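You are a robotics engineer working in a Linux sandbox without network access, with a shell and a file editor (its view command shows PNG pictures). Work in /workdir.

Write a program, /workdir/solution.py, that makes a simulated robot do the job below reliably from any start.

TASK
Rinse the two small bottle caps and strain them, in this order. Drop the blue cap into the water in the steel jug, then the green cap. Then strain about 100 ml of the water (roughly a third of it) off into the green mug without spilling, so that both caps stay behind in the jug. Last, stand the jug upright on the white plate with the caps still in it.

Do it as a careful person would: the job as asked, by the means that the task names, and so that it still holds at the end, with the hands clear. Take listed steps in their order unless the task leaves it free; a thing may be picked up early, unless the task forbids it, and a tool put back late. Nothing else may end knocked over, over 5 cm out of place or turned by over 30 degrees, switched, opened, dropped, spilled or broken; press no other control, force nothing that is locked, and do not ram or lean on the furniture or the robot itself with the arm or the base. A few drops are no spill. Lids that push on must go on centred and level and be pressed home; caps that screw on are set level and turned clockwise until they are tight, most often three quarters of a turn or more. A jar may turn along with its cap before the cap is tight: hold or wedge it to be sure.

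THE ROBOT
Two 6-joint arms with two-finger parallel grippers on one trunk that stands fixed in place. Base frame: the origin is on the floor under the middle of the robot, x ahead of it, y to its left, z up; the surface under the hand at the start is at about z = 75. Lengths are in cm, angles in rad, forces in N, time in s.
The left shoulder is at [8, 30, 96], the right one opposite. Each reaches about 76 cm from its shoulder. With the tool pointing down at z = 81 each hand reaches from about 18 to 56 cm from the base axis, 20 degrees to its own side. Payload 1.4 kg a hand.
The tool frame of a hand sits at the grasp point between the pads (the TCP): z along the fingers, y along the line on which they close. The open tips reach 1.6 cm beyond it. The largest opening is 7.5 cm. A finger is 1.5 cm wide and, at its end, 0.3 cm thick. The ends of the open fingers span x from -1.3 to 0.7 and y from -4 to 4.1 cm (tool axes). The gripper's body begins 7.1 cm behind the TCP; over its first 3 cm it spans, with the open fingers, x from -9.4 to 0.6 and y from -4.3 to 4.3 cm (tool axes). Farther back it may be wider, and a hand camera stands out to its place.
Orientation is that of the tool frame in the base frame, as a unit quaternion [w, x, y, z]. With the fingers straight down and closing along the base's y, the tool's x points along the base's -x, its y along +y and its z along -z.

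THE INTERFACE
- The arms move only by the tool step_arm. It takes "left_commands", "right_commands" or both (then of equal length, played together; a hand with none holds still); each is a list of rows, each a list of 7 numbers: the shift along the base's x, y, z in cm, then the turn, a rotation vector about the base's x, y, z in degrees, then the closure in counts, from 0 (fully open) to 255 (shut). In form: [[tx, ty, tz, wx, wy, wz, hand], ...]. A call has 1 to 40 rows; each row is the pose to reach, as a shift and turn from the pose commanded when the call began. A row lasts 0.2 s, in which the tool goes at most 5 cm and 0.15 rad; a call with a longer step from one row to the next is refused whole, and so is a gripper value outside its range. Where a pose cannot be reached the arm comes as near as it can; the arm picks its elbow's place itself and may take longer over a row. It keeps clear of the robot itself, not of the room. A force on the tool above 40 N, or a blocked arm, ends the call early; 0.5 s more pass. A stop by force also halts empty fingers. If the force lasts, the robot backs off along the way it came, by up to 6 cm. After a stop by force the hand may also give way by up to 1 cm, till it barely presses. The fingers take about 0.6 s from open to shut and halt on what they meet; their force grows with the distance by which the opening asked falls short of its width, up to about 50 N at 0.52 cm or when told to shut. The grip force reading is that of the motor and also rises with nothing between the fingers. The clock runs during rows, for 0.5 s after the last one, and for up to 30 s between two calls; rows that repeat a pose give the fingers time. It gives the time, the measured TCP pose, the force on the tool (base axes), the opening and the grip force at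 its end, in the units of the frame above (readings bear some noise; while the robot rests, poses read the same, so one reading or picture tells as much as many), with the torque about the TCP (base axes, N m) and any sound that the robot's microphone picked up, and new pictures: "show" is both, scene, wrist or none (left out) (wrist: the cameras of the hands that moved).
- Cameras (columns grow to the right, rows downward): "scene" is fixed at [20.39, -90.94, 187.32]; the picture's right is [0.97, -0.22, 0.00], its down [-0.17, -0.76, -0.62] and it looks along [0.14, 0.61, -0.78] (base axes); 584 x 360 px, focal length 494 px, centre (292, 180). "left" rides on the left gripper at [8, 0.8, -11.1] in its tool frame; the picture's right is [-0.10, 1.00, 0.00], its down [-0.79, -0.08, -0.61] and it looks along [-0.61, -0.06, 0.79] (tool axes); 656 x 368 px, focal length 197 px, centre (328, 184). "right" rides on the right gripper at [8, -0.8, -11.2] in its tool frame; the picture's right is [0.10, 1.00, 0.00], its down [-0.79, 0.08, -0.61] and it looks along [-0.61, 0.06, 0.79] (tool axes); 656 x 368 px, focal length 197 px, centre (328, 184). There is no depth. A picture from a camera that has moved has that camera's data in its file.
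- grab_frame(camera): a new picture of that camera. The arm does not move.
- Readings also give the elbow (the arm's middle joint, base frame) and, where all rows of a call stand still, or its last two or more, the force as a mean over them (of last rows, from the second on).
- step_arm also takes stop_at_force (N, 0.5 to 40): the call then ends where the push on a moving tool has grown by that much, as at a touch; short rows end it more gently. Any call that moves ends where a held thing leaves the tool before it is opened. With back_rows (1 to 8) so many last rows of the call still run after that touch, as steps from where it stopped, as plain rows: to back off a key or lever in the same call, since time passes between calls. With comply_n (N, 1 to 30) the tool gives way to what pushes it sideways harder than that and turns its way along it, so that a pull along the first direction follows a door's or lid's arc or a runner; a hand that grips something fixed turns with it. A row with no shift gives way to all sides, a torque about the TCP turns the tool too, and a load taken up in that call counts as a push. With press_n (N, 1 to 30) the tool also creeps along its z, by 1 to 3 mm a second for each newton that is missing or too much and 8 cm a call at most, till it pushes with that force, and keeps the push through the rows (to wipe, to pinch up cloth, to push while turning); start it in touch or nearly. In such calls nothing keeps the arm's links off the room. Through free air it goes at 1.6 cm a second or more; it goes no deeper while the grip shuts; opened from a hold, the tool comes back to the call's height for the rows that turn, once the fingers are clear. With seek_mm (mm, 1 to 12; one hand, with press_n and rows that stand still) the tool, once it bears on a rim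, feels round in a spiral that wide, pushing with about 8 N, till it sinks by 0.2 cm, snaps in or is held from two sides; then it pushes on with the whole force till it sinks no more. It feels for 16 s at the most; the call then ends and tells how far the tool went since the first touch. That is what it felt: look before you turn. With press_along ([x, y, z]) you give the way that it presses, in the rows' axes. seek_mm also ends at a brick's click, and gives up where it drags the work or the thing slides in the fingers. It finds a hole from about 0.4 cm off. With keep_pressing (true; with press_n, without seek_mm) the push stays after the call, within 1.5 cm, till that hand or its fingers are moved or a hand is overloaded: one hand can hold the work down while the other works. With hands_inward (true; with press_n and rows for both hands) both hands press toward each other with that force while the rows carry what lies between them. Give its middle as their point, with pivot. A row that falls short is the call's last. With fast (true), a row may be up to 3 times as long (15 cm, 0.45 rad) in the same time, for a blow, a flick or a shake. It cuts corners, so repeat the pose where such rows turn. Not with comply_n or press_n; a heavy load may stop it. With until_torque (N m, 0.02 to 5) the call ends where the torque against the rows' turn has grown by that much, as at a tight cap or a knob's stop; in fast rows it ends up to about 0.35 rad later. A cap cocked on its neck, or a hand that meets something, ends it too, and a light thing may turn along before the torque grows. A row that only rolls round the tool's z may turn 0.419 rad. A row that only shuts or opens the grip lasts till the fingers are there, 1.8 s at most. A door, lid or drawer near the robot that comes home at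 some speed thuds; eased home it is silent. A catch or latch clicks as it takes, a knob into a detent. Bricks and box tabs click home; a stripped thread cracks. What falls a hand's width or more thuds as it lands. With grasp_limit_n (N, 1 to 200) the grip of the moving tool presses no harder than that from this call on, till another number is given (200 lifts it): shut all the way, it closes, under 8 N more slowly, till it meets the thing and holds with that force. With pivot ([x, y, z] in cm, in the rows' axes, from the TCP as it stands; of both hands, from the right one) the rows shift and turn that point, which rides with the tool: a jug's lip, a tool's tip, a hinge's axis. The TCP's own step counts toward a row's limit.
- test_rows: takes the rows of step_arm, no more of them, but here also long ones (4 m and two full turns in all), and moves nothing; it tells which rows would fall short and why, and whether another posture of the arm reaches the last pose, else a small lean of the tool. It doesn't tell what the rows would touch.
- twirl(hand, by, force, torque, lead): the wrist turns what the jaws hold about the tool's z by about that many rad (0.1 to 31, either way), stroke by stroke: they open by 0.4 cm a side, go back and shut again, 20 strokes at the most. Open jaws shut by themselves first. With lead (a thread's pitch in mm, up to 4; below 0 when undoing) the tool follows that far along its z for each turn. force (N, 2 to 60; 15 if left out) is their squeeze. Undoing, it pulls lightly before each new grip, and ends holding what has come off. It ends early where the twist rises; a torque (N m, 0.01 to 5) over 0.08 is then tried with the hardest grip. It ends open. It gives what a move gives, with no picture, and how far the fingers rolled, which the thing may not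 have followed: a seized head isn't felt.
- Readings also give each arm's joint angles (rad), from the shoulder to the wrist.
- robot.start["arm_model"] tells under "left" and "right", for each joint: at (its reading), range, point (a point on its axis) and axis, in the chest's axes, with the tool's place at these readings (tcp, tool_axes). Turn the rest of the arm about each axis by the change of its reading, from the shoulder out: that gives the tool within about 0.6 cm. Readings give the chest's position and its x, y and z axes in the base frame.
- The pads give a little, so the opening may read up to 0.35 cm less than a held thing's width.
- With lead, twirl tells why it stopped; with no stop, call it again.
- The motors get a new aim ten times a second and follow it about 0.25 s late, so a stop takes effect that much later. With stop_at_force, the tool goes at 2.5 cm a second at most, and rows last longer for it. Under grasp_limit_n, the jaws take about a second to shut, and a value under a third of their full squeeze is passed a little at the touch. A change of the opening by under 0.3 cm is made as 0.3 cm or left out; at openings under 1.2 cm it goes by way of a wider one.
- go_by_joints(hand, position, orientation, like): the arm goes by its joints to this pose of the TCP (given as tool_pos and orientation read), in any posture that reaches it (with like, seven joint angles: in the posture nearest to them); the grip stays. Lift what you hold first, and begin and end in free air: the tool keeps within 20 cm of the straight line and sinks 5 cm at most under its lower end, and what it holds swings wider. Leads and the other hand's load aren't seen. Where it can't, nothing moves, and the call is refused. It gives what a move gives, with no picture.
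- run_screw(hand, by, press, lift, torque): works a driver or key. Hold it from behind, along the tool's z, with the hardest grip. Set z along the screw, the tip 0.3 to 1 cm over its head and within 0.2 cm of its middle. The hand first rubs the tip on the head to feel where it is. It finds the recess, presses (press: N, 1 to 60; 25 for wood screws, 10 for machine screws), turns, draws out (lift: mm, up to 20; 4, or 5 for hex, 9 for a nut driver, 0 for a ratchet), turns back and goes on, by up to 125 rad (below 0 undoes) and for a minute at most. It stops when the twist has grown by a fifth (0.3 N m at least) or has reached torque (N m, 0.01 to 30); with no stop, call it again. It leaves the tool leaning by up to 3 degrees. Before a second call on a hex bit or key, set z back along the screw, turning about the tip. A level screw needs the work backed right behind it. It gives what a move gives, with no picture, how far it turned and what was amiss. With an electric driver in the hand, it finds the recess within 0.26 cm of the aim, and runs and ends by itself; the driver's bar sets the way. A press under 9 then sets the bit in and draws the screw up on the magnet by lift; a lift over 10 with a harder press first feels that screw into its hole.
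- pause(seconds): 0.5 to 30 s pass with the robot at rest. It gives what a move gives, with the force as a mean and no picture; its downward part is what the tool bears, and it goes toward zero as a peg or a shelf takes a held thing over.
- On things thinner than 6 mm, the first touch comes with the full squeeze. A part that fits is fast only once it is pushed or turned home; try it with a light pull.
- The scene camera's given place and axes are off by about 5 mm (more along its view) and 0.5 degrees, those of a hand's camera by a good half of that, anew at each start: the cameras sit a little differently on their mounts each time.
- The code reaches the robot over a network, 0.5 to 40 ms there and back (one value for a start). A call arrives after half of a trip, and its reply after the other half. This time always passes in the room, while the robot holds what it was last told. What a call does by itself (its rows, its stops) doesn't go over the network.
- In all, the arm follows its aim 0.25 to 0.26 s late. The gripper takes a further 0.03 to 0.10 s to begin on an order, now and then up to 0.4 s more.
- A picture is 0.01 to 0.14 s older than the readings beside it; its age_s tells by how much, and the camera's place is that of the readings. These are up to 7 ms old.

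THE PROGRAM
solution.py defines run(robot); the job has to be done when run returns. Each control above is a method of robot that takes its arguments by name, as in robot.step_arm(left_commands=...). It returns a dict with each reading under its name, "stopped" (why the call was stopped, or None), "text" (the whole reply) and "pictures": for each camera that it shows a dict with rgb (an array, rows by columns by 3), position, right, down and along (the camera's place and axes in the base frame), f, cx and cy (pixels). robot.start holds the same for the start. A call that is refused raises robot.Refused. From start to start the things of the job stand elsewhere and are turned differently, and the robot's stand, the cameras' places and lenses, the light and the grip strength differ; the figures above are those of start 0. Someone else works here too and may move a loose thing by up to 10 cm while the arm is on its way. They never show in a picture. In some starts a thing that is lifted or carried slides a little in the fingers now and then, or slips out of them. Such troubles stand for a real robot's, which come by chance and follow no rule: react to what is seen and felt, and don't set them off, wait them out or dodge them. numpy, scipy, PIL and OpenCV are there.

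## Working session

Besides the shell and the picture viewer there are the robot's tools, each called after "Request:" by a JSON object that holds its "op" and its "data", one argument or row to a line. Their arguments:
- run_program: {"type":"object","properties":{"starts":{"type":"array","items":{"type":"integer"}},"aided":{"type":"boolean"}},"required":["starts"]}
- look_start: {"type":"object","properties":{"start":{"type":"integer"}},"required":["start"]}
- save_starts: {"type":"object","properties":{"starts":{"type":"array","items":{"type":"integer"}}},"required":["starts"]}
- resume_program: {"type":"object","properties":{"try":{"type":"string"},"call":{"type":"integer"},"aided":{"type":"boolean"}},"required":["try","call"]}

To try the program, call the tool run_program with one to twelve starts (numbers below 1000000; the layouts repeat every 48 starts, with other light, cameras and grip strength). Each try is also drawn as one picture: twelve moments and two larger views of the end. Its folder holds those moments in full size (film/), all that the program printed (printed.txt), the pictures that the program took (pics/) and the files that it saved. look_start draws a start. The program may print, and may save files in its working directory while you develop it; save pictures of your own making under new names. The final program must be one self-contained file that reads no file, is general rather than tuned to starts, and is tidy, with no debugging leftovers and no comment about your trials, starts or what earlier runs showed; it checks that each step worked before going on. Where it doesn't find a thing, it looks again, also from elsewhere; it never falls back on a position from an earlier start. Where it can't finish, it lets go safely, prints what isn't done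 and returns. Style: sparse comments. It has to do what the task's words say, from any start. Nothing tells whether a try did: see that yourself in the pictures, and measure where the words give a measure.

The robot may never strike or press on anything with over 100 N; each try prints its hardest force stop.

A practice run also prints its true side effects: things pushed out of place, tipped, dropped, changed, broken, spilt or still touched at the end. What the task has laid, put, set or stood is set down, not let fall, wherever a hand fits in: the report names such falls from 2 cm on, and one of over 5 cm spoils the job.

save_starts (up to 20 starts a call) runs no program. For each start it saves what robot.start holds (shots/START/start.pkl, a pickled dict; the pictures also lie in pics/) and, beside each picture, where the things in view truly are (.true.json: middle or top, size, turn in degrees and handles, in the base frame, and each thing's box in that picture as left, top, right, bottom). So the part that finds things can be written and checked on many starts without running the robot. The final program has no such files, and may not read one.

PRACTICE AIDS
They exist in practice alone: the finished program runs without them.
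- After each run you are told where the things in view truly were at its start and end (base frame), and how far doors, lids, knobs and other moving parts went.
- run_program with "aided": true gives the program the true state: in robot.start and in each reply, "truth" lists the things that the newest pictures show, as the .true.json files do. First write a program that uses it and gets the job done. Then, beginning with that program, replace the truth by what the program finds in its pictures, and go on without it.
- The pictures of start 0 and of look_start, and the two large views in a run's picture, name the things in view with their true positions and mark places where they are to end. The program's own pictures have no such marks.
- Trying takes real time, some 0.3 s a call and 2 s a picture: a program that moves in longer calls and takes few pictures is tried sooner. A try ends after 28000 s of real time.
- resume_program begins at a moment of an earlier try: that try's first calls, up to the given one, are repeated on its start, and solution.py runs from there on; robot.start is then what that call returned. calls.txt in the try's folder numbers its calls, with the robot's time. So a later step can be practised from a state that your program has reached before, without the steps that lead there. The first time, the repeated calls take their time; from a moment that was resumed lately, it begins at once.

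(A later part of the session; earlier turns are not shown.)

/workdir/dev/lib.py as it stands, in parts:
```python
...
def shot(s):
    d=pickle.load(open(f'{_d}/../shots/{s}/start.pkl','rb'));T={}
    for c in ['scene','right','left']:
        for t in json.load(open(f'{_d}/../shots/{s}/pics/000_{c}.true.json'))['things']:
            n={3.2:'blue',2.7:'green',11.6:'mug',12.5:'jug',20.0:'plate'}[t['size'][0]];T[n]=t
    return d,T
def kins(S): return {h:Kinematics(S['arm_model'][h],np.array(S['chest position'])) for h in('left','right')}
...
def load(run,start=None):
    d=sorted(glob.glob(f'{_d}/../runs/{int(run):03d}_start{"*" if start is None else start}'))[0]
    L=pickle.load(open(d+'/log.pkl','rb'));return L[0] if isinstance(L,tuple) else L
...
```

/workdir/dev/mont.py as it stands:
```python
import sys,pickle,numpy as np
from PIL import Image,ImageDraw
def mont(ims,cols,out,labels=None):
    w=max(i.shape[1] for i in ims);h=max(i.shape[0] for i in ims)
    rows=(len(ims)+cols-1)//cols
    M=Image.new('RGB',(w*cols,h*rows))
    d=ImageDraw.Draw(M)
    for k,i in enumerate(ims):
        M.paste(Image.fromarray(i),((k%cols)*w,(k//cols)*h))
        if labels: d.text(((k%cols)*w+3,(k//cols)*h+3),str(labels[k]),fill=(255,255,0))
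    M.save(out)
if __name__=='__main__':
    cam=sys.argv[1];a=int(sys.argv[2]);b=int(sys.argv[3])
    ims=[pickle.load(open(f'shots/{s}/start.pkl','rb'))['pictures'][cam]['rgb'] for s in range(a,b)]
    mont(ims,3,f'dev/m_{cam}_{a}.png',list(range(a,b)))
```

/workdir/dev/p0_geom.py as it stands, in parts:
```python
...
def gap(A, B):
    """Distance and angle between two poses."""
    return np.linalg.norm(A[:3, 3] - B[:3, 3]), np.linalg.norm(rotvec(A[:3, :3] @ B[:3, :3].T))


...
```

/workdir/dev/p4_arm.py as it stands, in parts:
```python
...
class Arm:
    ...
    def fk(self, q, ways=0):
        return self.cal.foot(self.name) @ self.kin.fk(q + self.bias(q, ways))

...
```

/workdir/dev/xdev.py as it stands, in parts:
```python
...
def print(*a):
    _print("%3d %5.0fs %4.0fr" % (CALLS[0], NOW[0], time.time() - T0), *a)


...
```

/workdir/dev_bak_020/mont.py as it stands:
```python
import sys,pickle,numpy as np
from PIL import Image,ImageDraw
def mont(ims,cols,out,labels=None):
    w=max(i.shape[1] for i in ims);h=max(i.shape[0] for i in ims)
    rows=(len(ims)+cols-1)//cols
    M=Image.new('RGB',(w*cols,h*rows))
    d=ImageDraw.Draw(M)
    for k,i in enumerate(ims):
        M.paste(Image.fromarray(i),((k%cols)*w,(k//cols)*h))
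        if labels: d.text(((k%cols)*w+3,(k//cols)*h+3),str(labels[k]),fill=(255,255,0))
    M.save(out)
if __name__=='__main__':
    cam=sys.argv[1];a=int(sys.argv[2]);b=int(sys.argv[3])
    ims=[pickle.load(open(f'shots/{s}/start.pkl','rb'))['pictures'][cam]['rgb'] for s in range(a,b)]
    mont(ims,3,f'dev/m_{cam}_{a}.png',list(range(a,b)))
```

```bash
cd /workdir && cat dev/p1_cal.py dev/p2_plan.py
```

```text
# ---------------------------------------------------------------- cameras and self-calibration

class View:
    """A picture with the pose of its camera."""

    def __init__(self, picture):
        axes = np.array([picture["right"], picture["down"], picture["along"]]).T
        self.pose = frame(Rotation.from_matrix(axes).as_matrix(), picture["position"])
        self.rgb = np.asarray(picture["rgb"], np.float32)
        self.f, self.centre = picture["f"], np.array([picture["cx"], picture["cy"]]) - 0.5
        self.free = np.ones(self.rgb.shape[:2], np.uint8)
        self.cache = {}

    @property
    def eye(self):
        return self.pose[:3, 3]

    def pixels(self, points):
        q = (np.asarray(points) - self.eye) @ self.pose[:3, :3]
        return np.where(q[..., 2:] > 0.5, q[..., :2] / np.maximum(q[..., 2:], 0.5) * self.f + self.centre, -1e4)

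    def rays(self, pixels):
        """Directions in the camera's own axes."""
        u = (np.asarray(pixels) - self.centre) / self.f
        return np.concatenate([u, np.ones(u.shape[:-1] + (1,))], axis=-1)

    def on_plane(self, pixels, z):
        return hit_plane(self.pose, self.rays(pixels), z)

    def sample(self, image, points):
        """The image's values at a 2-d array of world points; 0 outside the picture."""
        u = self.pixels(points).astype(np.float32)
        return cv2.remap(image, u[..., 0], u[..., 1], cv2.INTER_LINEAR)

    def feature(self, name):
        """Brightness or a hue against the table's colour; NaN where the picture is masked."""
        if not self.cache:
            table = np.dstack([*np.mgrid[28:80:1.0, -45:45:1.0], np.full((52, 90), TABLE)])
            colours = self.sample(self.rgb, table)[self.sample(self.free.astype(np.float32), table) > 0.99]
            if len(colours) < 50:
                colours = self.rgb.reshape(-1, 3)
            white = np.median(colours[colours[:, 2] >= np.median(colours[:, 2])], axis=0)
            r, g, b = cv2.split(np.log(blur(self.rgb, 0.6) / white + 0.05))
            hues = {"blue": (b - np.maximum(r, g)) / 0.5, "green": (g - np.maximum(r, b)) / 0.3,
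                    "pink": np.minimum(r - g, r + 2 * b - 3 * g) / 0.3}
            self.cache = {k: np.clip(1.3 * a - 0.3, 0, 1) for k, a in hues.items()}
            self.cache["light"] = (r + g + b) / 3
            for a in self.cache.values():
                a[self.free == 0] = a[:2] = a[-2:] = a[:, :2] = a[:, -2:] = np.nan
        return self.cache[name]

    def probe(self, name, points):
        u = self.pixels(points).astype(np.float32)
        return cv2.remap(self.feature(name), u[..., 0], u[..., 1], cv2.INTER_LINEAR, borderMode=cv2.BORDER_REPLICATE)

    def outline(self, points, grow=0):
        """Mask of the convex hull of world points."""
        mask = np.zeros(self.rgb.shape[:2], np.uint8)
        u = self.pixels(points)
        u = u[u[:, 0] > -1e4]
        if len(u) > 2:
            hull = cv2.convexHull(np.round(np.clip(u, -5000, 5000)).astype(np.int32))
            cv2.fillConvexPoly(mask, hull, 1)
            if grow:
                cv2.polylines(mask, [hull], True, 1, 2 * grow)
        return mask

    def hide(self, balls):
        for centre, radius in zip(balls[:, :3], balls[:, 3] + 0.7):
            ray = centre - self.eye
            if np.linalg.norm(ray) > radius and unit(ray) @ self.pose[:3, 2] > 0.3:
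                across = unit(np.cross(ray, self.pose[:3, 1]))
                disc = ring(radius, 0, 12) @ [across, np.cross(unit(ray), across), UP]
                self.free &= 1 - self.outline(centre + disc)

    def without(self, things):
        """A copy in which these things are masked."""
        view = copy.copy(self)
        view.free, view.cache = self.free.copy(), {}
        for name, T in things.items():
            for x, radius, height in COLUMNS[name]:
                column = np.vstack([ring(radius, 0, 16), ring(radius, height, 16)]) + [x, 0, 0]
                view.free &= 1 - self.outline(apply(T, column), 2)
        return view


def hit_plane(pose, rays, z):
    d = rays @ pose[:3, :3].T
    return pose[:3, 3] + d * ((z - pose[2, 3]) / np.minimum(d[..., 2:], -1e-3))


def nudged(pose, x, pivot):
    return shifted(turned(pose, x[3:], pivot), x[:3])


class TableMap:
    """The grain of the table top as the scene camera sees it. Hand pictures are located on it."""
    STEP, ORIGIN, SIZE = 0.2, np.array([8.0, -75.0]), (460, 750)

    def __init__(self, scene):
        i, j = np.indices(self.SIZE)
        self.points = np.dstack([self.ORIGIN[0] + self.STEP * i, self.ORIGIN[1] + self.STEP * j,
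                                 np.full(self.SIZE, TABLE)])
        self.grain, self.known = self.texture(scene, scene.pose, 9.0)

    def texture(self, view, pose, reach):
        """Fine detail of the picture laid out on the table, without dark things and hard edges."""
        height = pose[2, 3] - TABLE
        points = apply(view.pose @ inverse(pose), self.points)
        light = np.log(view.rgb @ np.float32([0.25, 0.3, 0.45]) + 4)
        light = view.sample(blur(light, max(0.3, 0.35 * view.f * self.STEP / height)), points)
        ok = view.sample(view.free.astype(np.float32), points) > 0.99
        ok &= np.linalg.norm(self.points[..., :2] - pose[:2, 3], axis=2) < reach * height
        if ok.any():
            ok &= light > np.percentile(light[ok], 70) - 0.7
        edge = np.hypot(*np.gradient(blur(light, 1.2))) > 0.035
        w = (cv2.dilate((edge | ~ok).astype(np.uint8), np.ones((5, 5))) == 0).astype(np.float32)

        def mean(a, sigma):
            return blur(a * w, sigma) / (blur(w, sigma) + 1e-4)

        detail = mean(light, 1.2) - mean(light, 5)
        return np.clip(detail / (np.sqrt(mean(detail ** 2, 15)) + 1e-3), -2.5, 2.5) * w, w

    def patches(self, view, pose, reach, half, span, stride):
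        """Centres of textured patches and their correlation with the map over all shifts up to span."""
        grain, w = self.texture(view, pose, reach)
        size, pad = 2 * half + 1, half + span
        usable = (cv2.blur(w, (size, size)) > 0.45) & (cv2.blur(self.known, (size, size)) > 0.3)
        centres, scores = [], []
        for i, j in np.argwhere(usable[pad:-pad:stride, pad:-pad:stride]) * stride + pad:
            own = np.s_[i - half:i + half + 1, j - half:j + half + 1]
            around = self.grain[i - pad:i + pad + 1, j - pad:j + pad + 1]
            scores.append(cv2.matchTemplate(around, grain[own], cv2.TM_CCORR) / size ** 2)
            centres.append(self.points[own][w[own] > 0].mean(axis=0))
        return np.array(centres), np.array(scores)

    def search(self, view, pivot, spread):
        """Coarse camera pose: the one for which most patches agree with the map."""
        pose, span = view.pose, 35
        centres, scores = self.patches(view, pose, 2.0, 20, span, 20)
        if len(centres) < 4:
            return pose
        scores = np.array([np.maximum(blur(s, 1.5), 0) ** 2 for s in scores])

        def merit(X):
            R = Rotation.from_rotvec(X[:, 3:]).as_matrix()
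            eye = (pivot + R @ (pose[:3, 3] - pivot) + X[:, :3])[:, None]
            d = (centres - pose[:3, 3]) @ R.transpose(0, 2, 1)
            hits = eye + d * (TABLE - eye[..., 2:]) / np.minimum(d[..., 2:], -1e-3)
            k = np.clip(np.round((hits - centres) / self.STEP) + span, 0, 2 * span).astype(int)
            return scores[np.arange(len(centres)), k[..., 0], k[..., 1]].sum(axis=1)

        dice = np.random.default_rng(0)
        X = dice.normal(size=(20000, 6)) * spread
        for scale in (0.3, 0.2, 0.1, 0.05):
            X = X[np.argsort(-merit(X))[:100]]
            X = np.vstack([X, np.repeat(X, 30, axis=0) + dice.normal(size=(3000, 6)) * spread * scale])
        return nudged(pose, X[np.argmax(merit(X))], pivot)

    def locate(self, view, pivot, doubt):
        """Corrects view.pose; doubt is its error (cm, rad). Gives matched rays and table points, or None."""
        spread = np.repeat(doubt, 3)
        pose = self.search(view, pivot, spread)
        x = np.r_[apply(pose @ inverse(view.pose), pivot) - pivot, rotvec(pose[:3, :3] @ view.pose[:3, :3].T)]
        for span in (8, 4):
            centres, scores = self.patches(view, pose, 2.5, 15, span, 12)
            found = [(c, peak(s)) for c, s in zip(centres, scores)]
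            found = [(c, p) for c, p in found if p is not None and p[2] > 0.15]
            if len(found) < 12:
                return None
            seen, peaks = (np.array(a) for a in zip(*found))
            rays = (seen - pose[:3, 3]) @ pose[:3, :3]
            seen[:, :2] += (peaks[:, :2] - span) * self.STEP

            def misses(x):
                return (hit_plane(nudged(view.pose, x, pivot), rays, TABLE) - seen)[:, :2] * peaks[:, 2:] / 0.04

            for scale in (span / 2, 1.0):
                x = least_squares(lambda x: np.r_[misses(x).ravel(), x / spread], x, loss="cauchy", f_scale=scale,
                                  x_scale=spread).x
            pose = nudged(view.pose, x, pivot)
        good = np.linalg.norm(misses(x), axis=1) / peaks[:, 2] * 0.04 < 0.2
        if good.sum() < max(12, 0.2 * len(centres)):
            return None
        view.pose = pose
        return rays[good], seen[good]


def peak(score):
    """Sub-pixel row, column and height of an inner maximum."""
    i, j = np.unravel_index(np.argmax(score), score.shape)
    if not (0 < i < score.shape[0] - 1 and 0 < j < score.shape[1] - 1):
        return None
    return (i + vertex(*score[i - 1:i + 2, j]), j + vertex(*score[i, j - 1:j + 2]), score[i, j])


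def vertex(a, b, c):
    return (c - a) / (2 * (2 * b - a - c) + 1e-9)


class Calibration:
    """Errors of the arms and of the cameras' mounts, fitted to hand pictures located on the table."""
    FLEX = np.array([0.0, 0.001, 0.001, 0.009, 0.009, 0.0])
    PLAY = np.array([-0.0025, -0.001, 0.0, 0.0, -0.0004, -0.0004])
    SLOP = np.array([0.0, 0.0, 0.0, 0.003, 0.0035, 0.0])
    # Per arm: joint offsets, camera shift and turn, shift and tilt of the arm's foot.
    ARM_SPREAD = [0.02] * 3 + [0.04] * 3 + [0.3] * 3 + [0.004] * 3 + [0.25] * 3 + [0.015] * 2
    # The scene camera's shift and turn, further flex, and the two arms.
    SPREAD = np.array([0.6] * 3 + [0.009] * 3 + [0.0007, 0.001, 0.004] + 2 * ARM_SPREAD)
    UNMODELLED = np.array([0.08] * 3 + [0.0025] * 3)

    def __init__(self, kinematics):
        self.kinematics = kinematics
        self.x = np.zeros(len(self.SPREAD))
        self.shots = []
        self.scene = self.scene_given = self.map = None

    def begin(self, scene):
        self.scene, self.scene_given, self.map = scene, scene.pose, TableMap(scene)

    def own(self, name, x=None):
        x = self.x if x is None else x
        return x[9:26] if name == "left" else x[26:43]

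    def bias(self, name, torques, ways, x=None):
        """True joint angles less those read; ways tells in which sense each joint last turned."""
        x = self.x if x is None else x
        flex = self.FLEX + np.r_[0, x[6:9], x[8], 0]
        return self.own(name, x)[:6] + flex * torques + self.SLOP * np.tanh(torques / 0.1) + self.PLAY * ways

    def mount(self, name, given, x=None):
        m = self.own(name, x)[6:12]
        return given @ frame(rot(m[3:]), m[:3])

    def foot(self, name, x=None):
        return nudged(np.eye(4), np.r_[self.own(name, x)[12:], 0], self.kinematics[name].point[0])

    def count(self, name):
        return sum(shot[0] == name for shot in self.shots)

    def doubt(self, name):
        n = self.count(name)
        return (1.2, 0.06) if n == 0 else (0.8, 0.03) if n < 5 else (0.4, 0.015)

    def add(self, name, state, given_mount, pose, rays, points):
        keep = np.linspace(0, len(rays) - 1, min(len(rays), 50)).astype(int)
        rays, points = rays[keep], points[keep]
        tcp = (pose @ inverse(given_mount))[:3, 3]
        sway = np.array([(hit_plane(nudged(pose, d, tcp), rays, TABLE) - hit_plane(pose, rays, TABLE))[:, :2].ravel()
                         for d in np.diag(self.UNMODELLED)])
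        weight = np.linalg.inv(np.linalg.cholesky(sway.T @ sway + 0.15 ** 2 * np.eye(sway.shape[1])))
        self.shots.append((name, state, given_mount, rays, apply(inverse(self.scene.pose), points), weight))

    def misses(self, x):
        scene = nudged(self.scene_given, x[:6], self.scene_given[:3, 3])
        out = [x / self.SPREAD]
        for name, (q, torques, ways), given, rays, scene_rays, weight in self.shots:
            tool = self.foot(name, x) @ self.kinematics[name].fk(q + self.bias(name, torques, ways, x))
            miss = hit_plane(tool @ self.mount(name, given, x), rays, TABLE) - hit_plane(scene, scene_rays, TABLE)
            out.append(weight @ miss[:, :2].ravel())
        return np.concatenate(out)

    def fit(self):
        steps = 3 if len(self.shots) < 12 else 2
        self.x = least_squares(self.misses, self.x, x_scale=self.SPREAD, max_nfev=steps + 1, loss="soft_l1",
                               f_scale=2).x
        self.scene.pose = nudged(self.scene_given, self.x[:6], self.scene_given[:3, 3])
        self.map = TableMap(self.scene)


# ---------------------------------------------------------------- shapes and free paths

CAP_SIZE = {"blue": (1.6, 1.3), "green": (1.35, 1.1)}
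MUG_RADIUS, MUG_HEIGHT, MUG_BORE, MUG_FLOOR = 3.9, 9.5, 3.55, 0.85
PLATE_RADIUS, PLATE_HEIGHT, PLATE_FLOOR = 9.9, 2.0, 0.6
JUG_HEIGHT, JUG_MOUTH, JUG_FOOT, JUG_SPOUT = 11.0, 3.45, 4.3, 4.4
JUG_WALL, JUG_FLOOR, JUG_KG = 0.1, 0.3, 0.18
# The jug's and the mug's own x points to the handle.
STRAP_WIDTH, EAR_WIDTH = 1.5, 1.4
JUG_LIP = np.array([-JUG_SPOUT, 0, JUG_HEIGHT])
JUG_STRAP = np.array([[3.6, 0, 9.1], [4.5, 0, 9.55], [5.5, 0, 9.7], [6.5, 0, 9.5], [7.3, 0, 8.9], [7.85, 0, 8.0],
                      [8.0, 0, 7.2], [7.8, 0, 6.1], [7.2, 0, 5.0], [6.3, 0, 4.0], [5.3, 0, 3.35], [4.3, 0, 3.05]])
MUG_EAR = np.array([[4.3, 0, 7.9], [5.5, 0, 8.1], [6.7, 0, 7.3], [7.2, 0, 5.9], [6.9, 0, 4.4], [5.9, 0, 3.2],
                    [4.5, 0, 2.5]])
# Upright cylinders that enclose each thing: offset along its x, radius, height.
COLUMNS = {"jug": [(0, JUG_FOOT, 6), (0, 3.8, JUG_HEIGHT), (-3.4, 1.1, JUG_HEIGHT), (5, 1.1, 9.8), (7, 1.1, 9.6)],
           "mug": [(0, MUG_RADIUS, MUG_HEIGHT), (5, 1.2, 8.7), (6.7, 1.1, 8.3)],
           "plate": [(0, PLATE_RADIUS, PLATE_HEIGHT)],
           "blue": [(0, *CAP_SIZE["blue"])], "green": [(0, *CAP_SIZE["green"])]}


def jug_radius(h):
    return np.maximum(JUG_FOOT - 0.09 * h, JUG_MOUTH)


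JUG_SKIN = np.vstack([ring(jug_radius(h), h, 16) for h in (0, 2, 4, 6, 7.5, 9, JUG_HEIGHT)] + [JUG_LIP, JUG_STRAP])


def jug_rim(n):
    """Points on the rim and their outward directions."""
    a = (np.arange(n) + 0.5) * 2 * np.pi / n - np.pi
    a = a - 0.3 * np.sin(a)
    r = JUG_MOUTH - 0.06 + (JUG_SPOUT - JUG_MOUTH - 0.04) * np.exp(-(a / 0.38) ** 2)
    points = np.column_stack([-r * np.cos(a), r * np.sin(a), np.full(n, JUG_HEIGHT - 0.1)])
    out = np.cross(UP, np.roll(points, -1, axis=0) - np.roll(points, 1, axis=0))
    return points, out / np.linalg.norm(out, axis=1, keepdims=True)


def water_kept(J):
    """Millilitres that the jug can hold in this pose. Its narrow spout lets little out before the round rim would."""
    up = J[2, :3]
    level = (ring(JUG_MOUTH + 0.1, JUG_HEIGHT - 0.1, 180) @ up).min()
    z = np.arange(JUG_FLOOR + 0.025, JUG_HEIGHT, 0.05)
    r = jug_radius(z) - JUG_WALL
    s = np.clip((level - up[2] * z) / (np.hypot(up[0], up[1]) + 1e-4) / r, -1, 1)
    return 0.05 * np.sum(r * r * (np.arccos(-s) + s * np.sqrt(1 - s * s)))


def drooped(angle):
    """The motion of a jug that slides by turning about the pads on its handle, spout downward."""
    return turned(np.eye(4), [0, -angle, 0], np.array([7.4, 0, 8.0]))


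def hand_balls(width):
    """Balls (x, y, z, radius) that fill the hand and its camera, in the tool frame."""
    balls = [(x, s * (width / 2 + y), z, r) for s in (-1, 1)
             for x, y, z, r in ((0, 0.1, 0.9, 0.7), (-0.6, 0.2, -0.6, 1.1), (-1.2, 0.5, -2.6, 1.7), (-2.2, 0.9, -5.2, 2.6))]
    balls += [(x, y, -9, 2.3) for x in (-7.4, -4.4, -1.4) for y in (-3, 0, 3)]
    return np.array(balls + [(-4.4, 0, -12.5, 3.6), (3, 0, -12.3, 1.5), (8, 0, -11.3, 2.4)])


def hand_hulls(width):
    """Convex point sets that cover the hand in its own camera's picture."""
    finger = np.array([[0.75, 0, 1.6], [-0.7, 0, 1.6], [-4.7, 0, -4.3], [-6, 0, -7], [0.75, 0, -7], [0.75, 0.3, 1.6],
                       [0.75, 2.9, -5.0], [0.75, 2.6, -7], [-4.4, 3.6, -4.6], [-5.5, 3.2, -7]]) + [0, width / 2, 0]
    body = np.array([[x, y, z] for x in (-9.4, 0.6) for y in (-4.5, 4.5) for z in (-6.6, -12)])
    return finger, finger * [1, -1, 1], body


def arm_balls(kin, q, width):
    """Balls for a whole arm, in the base frame."""
    P, _, T = kin.places(q)
    hand = hand_balls(width)
    wrist = apply(T, kin.wrist)
    links = np.vstack([np.linspace(P[1], P[2], 5)[2:], np.linspace(P[2], P[3], 6)[1:], wrist,
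                       wrist + 4.5 * unit(P[4] - wrist)])
    return np.vstack([np.column_stack([apply(T, hand[:, :3]), hand[:, 3]]),
                      np.column_stack([links, np.full(len(links), 4.2)])])


class Obstacles:
    """Things on the table, the robot's own stand and the other arm."""

    def __init__(self, things, balls):
        self.columns = np.array([[*apply(T, [x, 0, 0])[:2], r, T[2, 3] + h]
                                 for name, T in things.items() for x, r, h in COLUMNS[name]] + [[0, 0, 6, 200]])
        self.balls = balls

    def room(self, balls):
        """Least distance of balls from anything but the table top."""
        P, r, C = balls[:, :3], balls[:, 3], self.columns
        side = np.linalg.norm(P[:, None, :2] - C[:, :2], axis=2) - C[:, 2]
        over = P[:, 2:] - C[:, 3]
        things = np.hypot(np.maximum(side, 0), np.maximum(over, 0)) + np.minimum(np.maximum(side, over), 0)
        stand = np.maximum.reduce([P[:, 0] - 15, abs(P[:, 1]) - 45, P[:, 2] - 92])
        return min((np.minimum(things.min(axis=1), stand) - r).min(), self.from_arm(balls).min() - 1.5)

    def from_arm(self, balls):
        return np.linalg.norm(balls[:, None, :3] - self.balls[:, :3], axis=2) - self.balls[:, 3] - balls[:, 3:]


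def headroom(balls):
    return (balls[:, 2] - balls[:, 3]).min() - TABLE


def route(start, goal, weights, slack, detour, tries=300):
    """Corners of a short path along which slack stays above zero, or no worse than at the nearer end."""
    ends = min(slack(start), 0), min(slack(goal), 0)

    def length(a, b):
        return np.linalg.norm((a - b) * weights)

    def free(a, b):
        steps = np.linspace(a, b, int(length(a, b) / 1.5) + 2)[1:-1]
        for x in steps[np.argsort(np.arange(len(steps)) % 4, kind="stable")]:
            allowed = min(0, ends[0] + 0.15 * length(x, start), ends[1] + 0.15 * length(x, goal))
            if slack(x) < allowed - 0.2:
                return False
        return True

    if free(start, goal):
        return [start, goal]
    dice = np.random.default_rng(0)
    vias = sorted((detour(dice) for _ in range(tries)), key=lambda v: length(start, v) + length(v, goal))
    first, last = [], []
    for via in vias:
        if slack(via) > 0:
            a, b = free(start, via), free(via, goal)
            if a and b:
                return [start, via, goal]
            first += [via] * a
            last += [via] * b
    for a in first[:8]:
        for b in last[:8]:
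            if free(a, b):
                return [start, a, b, goal]
    return None
```

```bash
cd /workdir && ls runs | tail -30; cat dev/x13.py; for d in runs/022* runs/023*; do echo == $d; cat $d/printed.txt | cut -c1-200 | head -70; done; cat dev/lib.py; cat dev/t72.py
```

```text
007_start6
008_start6
009_start6
010_start6
011_start6
012_start6
013_start6
014_start11
014_start2
014_start20
014_start9
015_start9
016_start9
017_start2
018_start9
019_start2
020_start11
020_start2
020_start20
020_start9
021_start0
021_start13
021_start20
021_start3
021_start30
021_start31
021_start7
021_start8
022_start30
023_start31


def run(robot):
    cell = restore(robot, "/workdir/runs/021_start31/s2.pkl")
    arm = cell.arms["left"]
    M = {m["call"]: m for m in pickle.load(open("/workdir/runs/021_start31/log.pkl", "rb"))[1]}
    arm.cmd, arm.closure, arm.load, arm.ways = arm.kin.fk(M[107]["cmd"]), 255, 0.0, M[107]["ways"]
    C0, C1 = arm.kin.fk(M[107]["cmd"]), arm.kin.fk(M[108]["cmd"])
    full = np.r_[C1[:3, 3] - C0[:3, 3], rotvec(C1[:3, :3] @ C0[:3, :3].T)]

    def go(tag, f, n, still=0):
        Q0 = arm.kin.fk(arm.q)
        G = frame(rot(full[3:] * f) @ C0[:3, :3], C0[:3, 3] + full[:3] * f)
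        by = np.r_[G[:3, 3] - arm.cmd[:3, 3], np.degrees(rotvec(G[:3, :3] @ arm.cmd[:3, :3].T))]
        rows = [[*(by * min(i, n) / n).tolist(), 255] for i in range(1, n + still + 1)]
        stopped = arm.step(rows)
        Q = arm.kin.fk(arm.q)
        print(tag, f, n, still, "moved", Q[:3, 3] - Q0[:3, 3], "lag %.1f cm %.1f deg" % (gap(arm.cmd, Q)[0], np.degrees(gap(arm.cmd, Q)[1])), arm.reading("force"), arm.width, TRUTH["jug"]["centre"], stopped)
        if stopped:
            arm.cmd = shifted(Q, UP * 0.2)
        return stopped

    for f in (0.5, 0.6, 0.7, 0.8, 0.9):
        if go("one call", f, 8, 5):
            break
        go("back", 0, 4, 1)
    go("back", 0, 4, 1)
    for g in (0.3, 0.5, 0.6, 0.7, 0.8, 0.9):
        if go("steps", g, 1, 3):
            break
    go("back", 0, 4, 1)
    go("no still", 0.9, 4, 0)
    go("still", 0.9, 1, 5)
    go("back", 0, 4, 1)
    go("slow", 0.9, 30, 0)
    go("back", 0, 4, 1)
    go("through", 1.4, 10, 1)
    save()
== runs/022_start30
 97   256s  393r still 3 moved [0. 0. 0.] lag [ 1.95 -1.37  5.57] 6.1 cm 9.0 deg [-1.2, 1.0, -7.4] None
 98   258s  402r still 10 moved [ 0.03 -0.01  0.04] lag [ 1.93 -1.36  5.54] 6.0 cm 8.9 deg [0.1, -0.6, -7.4] None
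 99   263s  419r creep moved [ 0.03 -0.01  0.34] lag [ 1.89 -1.35  5.5 ] 6.0 cm 8.9 deg [0.8, -0.3, -6.6] None
100   267s  433r creep back moved [0.04 0.01 0.02] lag [ 1.85 -1.36  4.88] 5.4 cm 8.9 deg [4.0, -0.8, -5.4] None
101   270s  442r creep up moved [-0.1  -0.09  0.19] lag [ 1.95 -1.27  5.68] 6.1 cm 9.1 deg [-1.5, 0.9, -8.0] None
102   272s  452r down moved [ 0.32  0.01 -2.37] lag [ 1.63 -1.28  3.05] 3.7 cm 7.1 deg [7.4, -2.0, -4.9] None
103   274s  468r unload moved [ 1.09 -0.96 -1.36] lag [ 0.54 -0.32 -0.59] 0.9 cm 2.2 deg [-3.5, 1.6, 2.9] None
104   276s  476r push moved [ 0.23 -0.22 -0.11] lag [ 0.3  -0.11 -1.28] 1.3 cm 1.4 deg [-4.7, 2.6, 4.2] None
105   278s  483r push moved [ 0.11 -0.17 -0.14] lag [ 0.19  0.06 -1.93] 1.9 cm 1.7 deg [-5.7, 4.5, 5.6] None
106   279s  490r push moved [ 0.31 -0.23 -0.09] lag [-0.11  0.3  -2.64] 2.7 cm 2.3 deg [-7.2, 3.4, 5.5] None
107   281s  497r push moved [ 0.32 -0.26 -0.04] lag [-0.44  0.55 -3.4 ] 3.5 cm 3.4 deg [-7.0, 3.5, 6.9] None
108   283s  504r push moved [ 0.28 -0.23 -0.04] lag [-0.72  0.78 -4.16] 4.3 cm 4.6 deg [-6.8, 3.7, 9.1] None
109   285s  512r push moved [ 0.28 -0.12 -0.06] lag [-1.   0.9 -4.9] 5.1 cm 5.7 deg [-5.5, 4.4, 9.3] None
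110   286s  527r push moved [ 0.31 -0.28 -0.1 ] lag [-1.31  1.18 -5.6 ] 5.9 cm 7.1 deg [-6.5, 4.1, 9.6] None
111   288s  542r push moved [ 0.24 -0.2  -0.1 ] lag [-1.55  1.38 -6.3 ] 6.6 cm 8.1 deg [-7.0, 4.7, 10.8] None
112   290s  560r push moved [ 0.33 -0.25 -0.06] lag [-1.88  1.63 -7.04] 7.5 cm 9.5 deg [-8.8, 3.7, 11.7] None
113   291s  579r push moved [ 0.31 -0.1  -0.11] lag [-2.19  1.73 -7.74] 8.2 cm 10.6 deg [-6.8, 3.7, 11.9] None
114   293s  597r push moved [ 0.28 -0.11  0.03] lag [-2.47  1.83 -8.56] 9.1 cm 11.2 deg [-10.8, 5.0, 14.5] None
115   295s  618r push moved [ 0.3  -0.11 -0.19] lag [-2.77  1.94 -9.17] 9.8 cm 10.8 deg [-11.6, 6.6, 18.0] None
116   300s  681r    [ None stopped in row 23 (left hand): the arm was blocked (hand on something outside); the commanded pose is now the measured one ]
116   300s  681r push slow moved [2.12 0.   0.31] lag [ -4.89   1.94 -17.48] 18.3 cm 10.4 deg [4.8, -2.8, 0.1] stopped in row 23 (left hand): the arm was blocked (hand on something outside); the comma
117   304s  722r push fast moved [ 2.07  0.18 -0.29] lag [-2.07 -0.18 -7.71] 8.0 cm 5.8 deg [-18.6, 7.2, 27.5] None
118   304s  731r    [ None stopped in row 2 (left hand): the force on the tool passed its limit at 40 N (the readings are from after the stop); the commanded pose is now the measured one ]
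118   304s  731r push fast moved [0.36 0.43 0.29] lag [ -2.42  -0.6  -16.  ] 16.2 cm 8.3 deg [8.0, -2.6, -0.3] stopped in row 2 (left hand): the force on the tool passed its limit at 40 N (the reading
== runs/023_start31
 94   247s  402r one call 0.5 8 5 moved [-0.03 -0.17  0.18] lag 3.1 cm 4.6 deg [0.5, -1.2, -4.1] 1.25 [46.9, -12.1, 80.5] None
 95   248s  408r back 0 4 1 moved [-0.07  0.08 -0.18] lag 0.9 cm 1.2 deg [-1.0, 0.3, 1.5] 1.25 [46.9, -12.1, 80.5] None
 96   251s  420r one call 0.6 8 5 moved [ 0.08 -0.03  0.14] lag 4.0 cm 5.8 deg [2.0, -1.9, -6.1] 1.25 [46.9, -12.1, 80.5] None
 97   253s  426r back 0 4 1 moved [-0.06  0.06 -0.17] lag 0.8 cm 1.2 deg [0.5, -0.3, 2.0] 1.25 [46.9, -12.1, 80.5] None
 98   256s  438r one call 0.7 8 5 moved [ 0.09 -0.11  0.28] lag 4.7 cm 7.2 deg [1.7, -0.3, -5.9] 1.25 [47.0, -12.1, 80.5] None
 99   257s  444r back 0 4 1 moved [-0.06  0.09 -0.24] lag 0.9 cm 1.0 deg [-2.0, 0.7, 2.7] 1.25 [47.0, -12.1, 80.5] None
100   260s  454r one call 0.8 8 5 moved [ 0.02 -0.04  0.16] lag 5.6 cm 8.3 deg [0.3, 0.1, -6.8] 1.25 [46.9, -12.1, 80.5] None
101   262s  459r back 0 4 1 moved [-0.07  0.08 -0.15] lag 0.9 cm 1.1 deg [-1.2, 0.4, 1.3] 1.25 [46.9, -12.0, 80.5] None
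102   265s  471r one call 0.9 8 5 moved [ 0.17 -0.13  0.32] lag 6.2 cm 9.4 deg [2.5, -0.4, -6.7] 1.25 [47.0, -12.1, 80.6] None
103   267s  478r back 0 4 1 moved [-0.1   0.19 -0.33] lag 0.9 cm 1.1 deg [0.6, 0.0, 2.5] 1.25 [47.0, -12.1, 80.5] None
104   268s  483r back 0 4 1 moved [-0.03 -0.02  0.  ] lag 0.9 cm 1.1 deg [-0.4, -0.8, 2.5] 1.25 [47.0, -12.1, 80.5] None
105   269s  488r steps 0.3 1 3 moved [0.04 0.01 0.05] lag 1.6 cm 2.6 deg [0.6, -1.6, -3.2] 1.25 [47.0, -12.1, 80.5] None
106   271s  492r steps 0.5 1 3 moved [ 0.02 -0.08  0.07] lag 3.1 cm 4.8 deg [1.4, -1.6, -5.5] 1.25 [47.0, -12.1, 80.5] None
107   272s  496r steps 0.6 1 3 moved [ 0.03  0.02 -0.  ] lag 4.0 cm 5.9 deg [3.2, -1.8, -4.8] 1.25 [47.0, -12.0, 80.5] None
108   273s  500r steps 0.7 1 3 moved [ 0.02 -0.02  0.11] lag 4.7 cm 7.0 deg [2.9, -2.4, -6.5] 1.25 [47.0, -12.0, 80.5] None
109   275s  505r steps 0.8 1 3 moved [ 0.07 -0.02  0.08] lag 5.4 cm 8.3 deg [1.7, -1.1, -6.7] 1.25 [47.0, -12.1, 80.5] None
110   276s  511r    [ None stopped in row 4 (left hand): the arm was blocked; the commanded pose is now the measured one ]
110   276s  511r steps 0.9 1 3 moved [-0.2   0.03 -0.26] lag 6.5 cm 10.0 deg [0.3, -0.5, -1.3] 1.25 [47.0, -12.0, 80.6] stopped in row 4 (left hand): the arm was blocked; the commanded pose is now the
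111   278s  517r back 0 4 1 moved [ 0.03  0.03 -0.11] lag 0.8 cm 0.9 deg [-1.5, 0.9, 3.9] 1.25 [47.0, -12.0, 80.5] None
112   279s  523r no still 0.9 4 0 moved [ 0.06 -0.18  0.35] lag 6.2 cm 9.2 deg [3.0, -1.4, -9.2] 1.25 [47.0, -12.1, 80.5] None
113   281s  530r still 0.9 1 5 moved [ 0.05  0.04 -0.01] lag 6.2 cm 9.2 deg [1.8, -0.4, -7.7] 1.25 [47.1, -12.0, 80.6] None
114   282s  537r back 0 4 1 moved [ 0.01  0.14 -0.19] lag 1.0 cm 1.1 deg [-1.2, 0.4, 2.9] 1.25 [47.1, -12.0, 80.5] None
115   289s  562r slow 0.9 30 0 moved [ 0.09 -0.12  0.28] lag 6.1 cm 9.5 deg [5.1, -3.3, -7.5] 1.25 [47.1, -12.1, 80.6] None
116   290s  570r back 0 4 1 moved [-0.05  0.11 -0.36] lag 0.9 cm 0.9 deg [-1.0, 2.0, 3.0] 1.25 [47.1, -12.0, 80.5] None
117   293s  592r through 1.4 10 1 moved [ 2.02 -2.3   5.66] lag 4.2 cm 6.1 deg [0.2, 0.6, -4.1] 1.48 [48.5, -13.5, 81.8] None
import glob,os,pickle,json,sys,time
_d=os.path.dirname(os.path.abspath(__file__))
for _f in sorted(glob.glob(_d+'/p[0-9]_*.py')): exec(compile(open(_f).read(),_f,'exec'),globals())
np.set_printoptions(precision=2,suppress=True,linewidth=170)
sys.path.insert(0,_d)
from mont import mont
def pose_of(reply, hand):
    w, x, y, z = reply[hand + "_orientation"]
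    return frame(Rotation.from_quat([x, y, z, w]).as_matrix(), reply[hand + "_tool_pos"])
def shot(s):
    d=pickle.load(open(f'{_d}/../shots/{s}/start.pkl','rb'));T={}
    for c in ['scene','right','left']:
        for t in json.load(open(f'{_d}/../shots/{s}/pics/000_{c}.true.json'))['things']:
            n={3.2:'blue',2.7:'green',11.6:'mug',12.5:'jug',20.0:'plate'}[t['size'][0]];T[n]=t
    return d,T
def kins(S): return {h:Kinematics(S['arm_model'][h],np.array(S['chest position'])) for h in('left','right')}
from PIL import Image
def pics(run):
    d=glob.glob(f'{_d}/../runs/{int(run):03d}_*')[0];out=[]
    for f in sorted(glob.glob(d+'/pics/*.png')):
        p=json.load(open(f[:-4]+'.json'));p['rgb']=np.array(Image.open(f).convert('RGB'));n,c=os.path.basename(f)[:-4].split('_');out.append((int(n),c,p))
    return out
def mkview(t):
    v=View.__new__(View);v.rgb=t[0].astype(np.float32);v.pose,v.f,v.centre,v.free=t[1:5];v.hand=t[5];v.truth=t[6] if len(t)>6 else None;v.cache={};return v
def load(run,start=None):
    d=sorted(glob.glob(f'{_d}/../runs/{int(run):03d}_start{"*" if start is None else start}'))[0]
    L=pickle.load(open(d+'/log.pkl','rb'));return L[0] if isinstance(L,tuple) else L
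def view(e):
    v=View.__new__(View);v.rgb=(cv2.imdecode(e['jpg'],1) if 'jpg' in e else e['rgb']).astype(np.float32);v.pose,v.f,v.centre=e['pose'],e['f'],e['centre']
    v.free=e['free'] if e['free'].ndim==2 else np.unpackbits(e['free'])[:v.rgb.shape[0]*v.rgb.shape[1]].reshape(v.rgb.shape[:2]);v.cache={};return v
def crop(v,p,half=60,s=4,g=1.6,marks=()):
    u=v.pixels(p);im=cv2.getRectSubPix(v.rgb,(2*half,2*half),tuple(map(float,u)))
    im=np.clip(cv2.resize(im,None,fx=s,fy=s,interpolation=cv2.INTER_CUBIC)*g,0,255).astype(np.uint8)
    for P,c in marks:
        for x in (v.pixels(P)-u+half)*s-0.5: cv2.circle(im,tuple(int(a) for a in np.clip(x,-9,9999)),1,c,-1)
    return im
import sys;sys.path.insert(0,'dev')
from lib import *
K=kins(shot(0)[0])
for d,lo,hi in (('runs/021_start31',107,165),('runs/021_start7',168,180)):
    L,M=pickle.load(open(d+'/log.pkl','rb'));last={};fix=np.eye(4);dp=np.zeros(3);dR=np.eye(3)
    stops=[int(l.split()[0]) for l in open(d+'/printed.txt') if 'stopped in row' in l and '[' in l]
    act={}
    for m in M:
        a=m['arm'];k=K[a]
        if m['cmd'] is None: print(m['call'],'no cmd');continue
        p=last.get(a);last[a]=m
        C=k.fk(m['cmd']);Q=k.fk(m['q'])
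        if p is None: act[a]=C;continue
        C0=k.fk(p['cmd']);Q0=k.fk(p['q']);A0=act[a]
        A=frame(C[:3,:3]@C0[:3,:3].T@A0[:3,:3],A0[:3,3]+C[:3,3]-C0[:3,3]);act[a]=A
        ref=Q0 if m['call'] in stops else Q
        if lo<=m['call']<=hi:
            qa=k.ik(A)
            print(m['call'],a,'cmd moved %.1f tool moved %.1f dz %.1f'%(gap(C,C0)[0],gap(Q,Q0)[0],Q[2,3]-Q0[2,3]),'lag %.1f cm %.1f deg'%(gap(A,ref)[0],np.degrees(gap(A,ref)[1])),A[:3,3]-ref[:3,3],None if qa is None else np.degrees(qa-k.ik(ref)),m['force'],'STOP'*(m['call'] in stops))
        if m['call'] in stops: act[a]=Q0
```

```bash
cd /workdir && cat > dev/t73.py <<'E'
import sys;sys.path.insert(0,'dev')
from lib import *
K=kins(shot(0)[0])
for d in sorted(glob.glob('runs/02[01]_*')):
    try: L,M=pickle.load(open(d+'/log.pkl','rb'))
    except Exception as e: continue
    ph=[(int(l.split()[0]),l.split('>>')[1].split()[1]) for l in open(d+'/printed.txt') if '>> Jug' in l]
    out=[]
    for m in M:
        if m['load'] and m['cmd'] is not None:
            k=K[m['arm']];p=[x for x in ph if x[0]<m['call']][-1]
            g=gap(k.fk(m['cmd']),k.fk(m['q']))[0]
            if not out or out[-1][0]!=p: out.append((p,[]))
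            out[-1][1].append(round(g,1))
    print(d)
    for p,g in out[:9]: print('   ',p,*g)
E
python3 dev/t73.py
```

```text
runs/020_start11
    (96, 'take') 2.9 3.0
    (109, 'carry') 2.0 1.7
    (115, 'set_down') 1.5 1.5 1.5
    (127, 'take') 4.0 4.3
    (139, 'carry') 2.7 3.2
    (147, 'tip') 5.3 4.9 3.8 3.5 3.8 3.3 5.0 4.3 3.5 4.7 3.1 3.2 4.3 4.9 4.8
    (181, 'tip') 4.2 3.4 3.0 3.1 2.7 2.4 4.0 3.0 2.4
    (206, 'carry') 2.8 3.0 4.1 4.6 4.0
    (218, 'set_down') 4.2 4.0 4.2 4.1
runs/020_start2
    (99, 'take') 3.2 3.1
    (110, 'carry') 2.4
    (115, 'set_down') 1.6 1.7 1.7
    (127, 'take') 6.0 6.5 6.0 4.9
    (140, 'carry') 6.3 2.9 2.2
    (149, 'tip') 3.3 3.7 3.0 2.8 2.4 2.9 2.7 2.4 2.3 3.2 3.8
    (172, 'carry') 3.6
    (176, 'set_down') 2.1 2.2 2.9
    (195, 'take') 3.7 4.0 3.6 2.5 2.7
runs/020_start20
    (103, 'take') 5.2 5.5
    (115, 'carry') 6.3 3.3 3.1
    (124, 'tip') 5.3 4.8 3.2 3.3 2.8 3.3 3.2 4.2 2.8 2.9 4.4 4.4
    (145, 'carry') 4.1
    (149, 'set_down') 2.4 2.3 1.8
    (166, 'take') 4.4 4.6
    (178, 'carry') 3.2 2.5 2.4
    (186, 'tip') 3.0 3.1 3.1 2.8 2.5 2.3 3.8 2.4 2.0
    (204, 'carry') 3.3 3.7 4.1
runs/020_start9
    (108, 'take') 2.6 2.4
    (120, 'carry') 1.9
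    (125, 'set_down') 1.3 1.4 1.4
    (137, 'take') 5.9 5.8
    (150, 'carry') 2.7 1.8 1.8 1.8
    (161, 'tip') 1.7 1.4 0.9 0.8 0.7 1.1 1.7 1.5
    (183, 'carry') 1.1 0.9
    (190, 'tip') 1.9 1.5 1.4 1.3 1.5 1.7 1.5 1.1 1.3
    (213, 'carry') 2.4 3.6 4.5 4.0
runs/021_start0
runs/021_start13
    (101, 'take') 4.8 4.9
    (113, 'carry') 5.3
    (118, 'set_down') 4.6 4.5 4.4
    (130, 'take') 5.1 4.8 3.4 2.7
    (146, 'carry') 3.7 4.0 3.8
    (154, 'tip') 3.0 2.5 2.4 2.4 2.0 1.8 2.7 2.0 2.1
    (177, 'carry') 2.6
    (183, 'tip') 2.4 2.2 1.8 1.7 2.7 1.7 2.1
    (205, 'carry') 2.8 3.3
runs/021_start20
    (99, 'take') 4.9 5.1
    (110, 'carry') 6.4 3.4 3.3
    (119, 'tip') 4.8 3.2 2.9 2.9 2.8 3.1 3.4 4.2 2.5 2.3
    (138, 'carry') 2.9 4.2 4.2
    (144, 'set_down') 2.3 2.3 2.3
    (161, 'take') 4.3 4.6
    (172, 'carry') 5.4 3.2 3.0
    (181, 'tip') 3.3 2.9 2.4 2.2 2.3 2.1 2.8 3.3 3.2 2.1
    (200, 'carry') 3.8 3.3 3.5
runs/021_start3
    (102, 'take') 4.4 4.5
    (117, 'carry') 3.0 2.8 3.3
    (124, 'set_down') 2.8 3.0 3.0
    (137, 'take') 5.5 6.1
    (147, 'carry') 4.3 2.8 2.8
    (156, 'tip') 3.9 3.5 2.5 2.0 2.1 2.1 2.3 2.2 1.7 2.1 3.0 2.2 2.5 2.0
    (179, 'carry') 3.3 3.5
    (184, 'set_down') 1.8 1.7 1.6
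    (201, 'take') 3.4 3.5
runs/021_start30
    (100, 'take') 5.4 6.1 6.1 4.7
    (112, 'carry') 5.7 5.7 5.7
    (119, 'set_down') 4.8 4.9 4.7
    (131, 'take') 4.9 5.2 5.4
    (143, 'carry') 6.0 3.4 3.2
    (153, 'carry') 3.1 3.2
    (160, 'tip') 4.5 4.0 3.0 2.9 3.0 4.0 2.6 2.8 3.7 4.2 4.3
    (180, 'carry') 3.4 3.7
    (186, 'set_down') 2.7 2.8 2.8
runs/021_start31
    (97, 'take') 7.3
    (109, 'carry') 9.1 11.5 13.3 15.7
    (116, 'carry') 16.8 19.1 21.6
    (122, 'carry') 23.6 25.4 28.0
    (128, 'carry') 29.7 31.8 33.4 35.6
    (135, 'carry') 37.2 39.1 41.7
runs/021_start7
    (98, 'take') 2.8 2.7
    (108, 'carry') 2.6 1.9 1.8
    (116, 'set_down') 1.3 1.4 1.3
    (127, 'take') 2.1 3.1 3.6
    (140, 'carry') 2.7 3.2
    (148, 'tip') 2.7 2.4 1.1 0.9 0.9 1.6 2.6 2.2 2.4
    (166, 'carry') 2.5
    (170, 'set_down') 1.0 0.6 1.6 2.3 4.3
    (189, 'take') 1.2 1.3
runs/021_start8
    (95, 'take') 2.2 2.1
    (105, 'carry') 2.1
    (110, 'set_down') 1.5 1.6 1.6
    (121, 'take') 3.2 3.3
    (134, 'carry') 4.8 2.7 2.3
    (143, 'tip') 3.2 2.1 1.6 1.7 1.4 1.8 2.2 2.3 2.3 1.8 2.4
    (168, 'carry') 2.8 2.7
    (175, 'tip') 2.1 1.9 1.5 1.4 2.1 1.7 1.6
    (196, 'carry') 3.5 4.1 4.2
```

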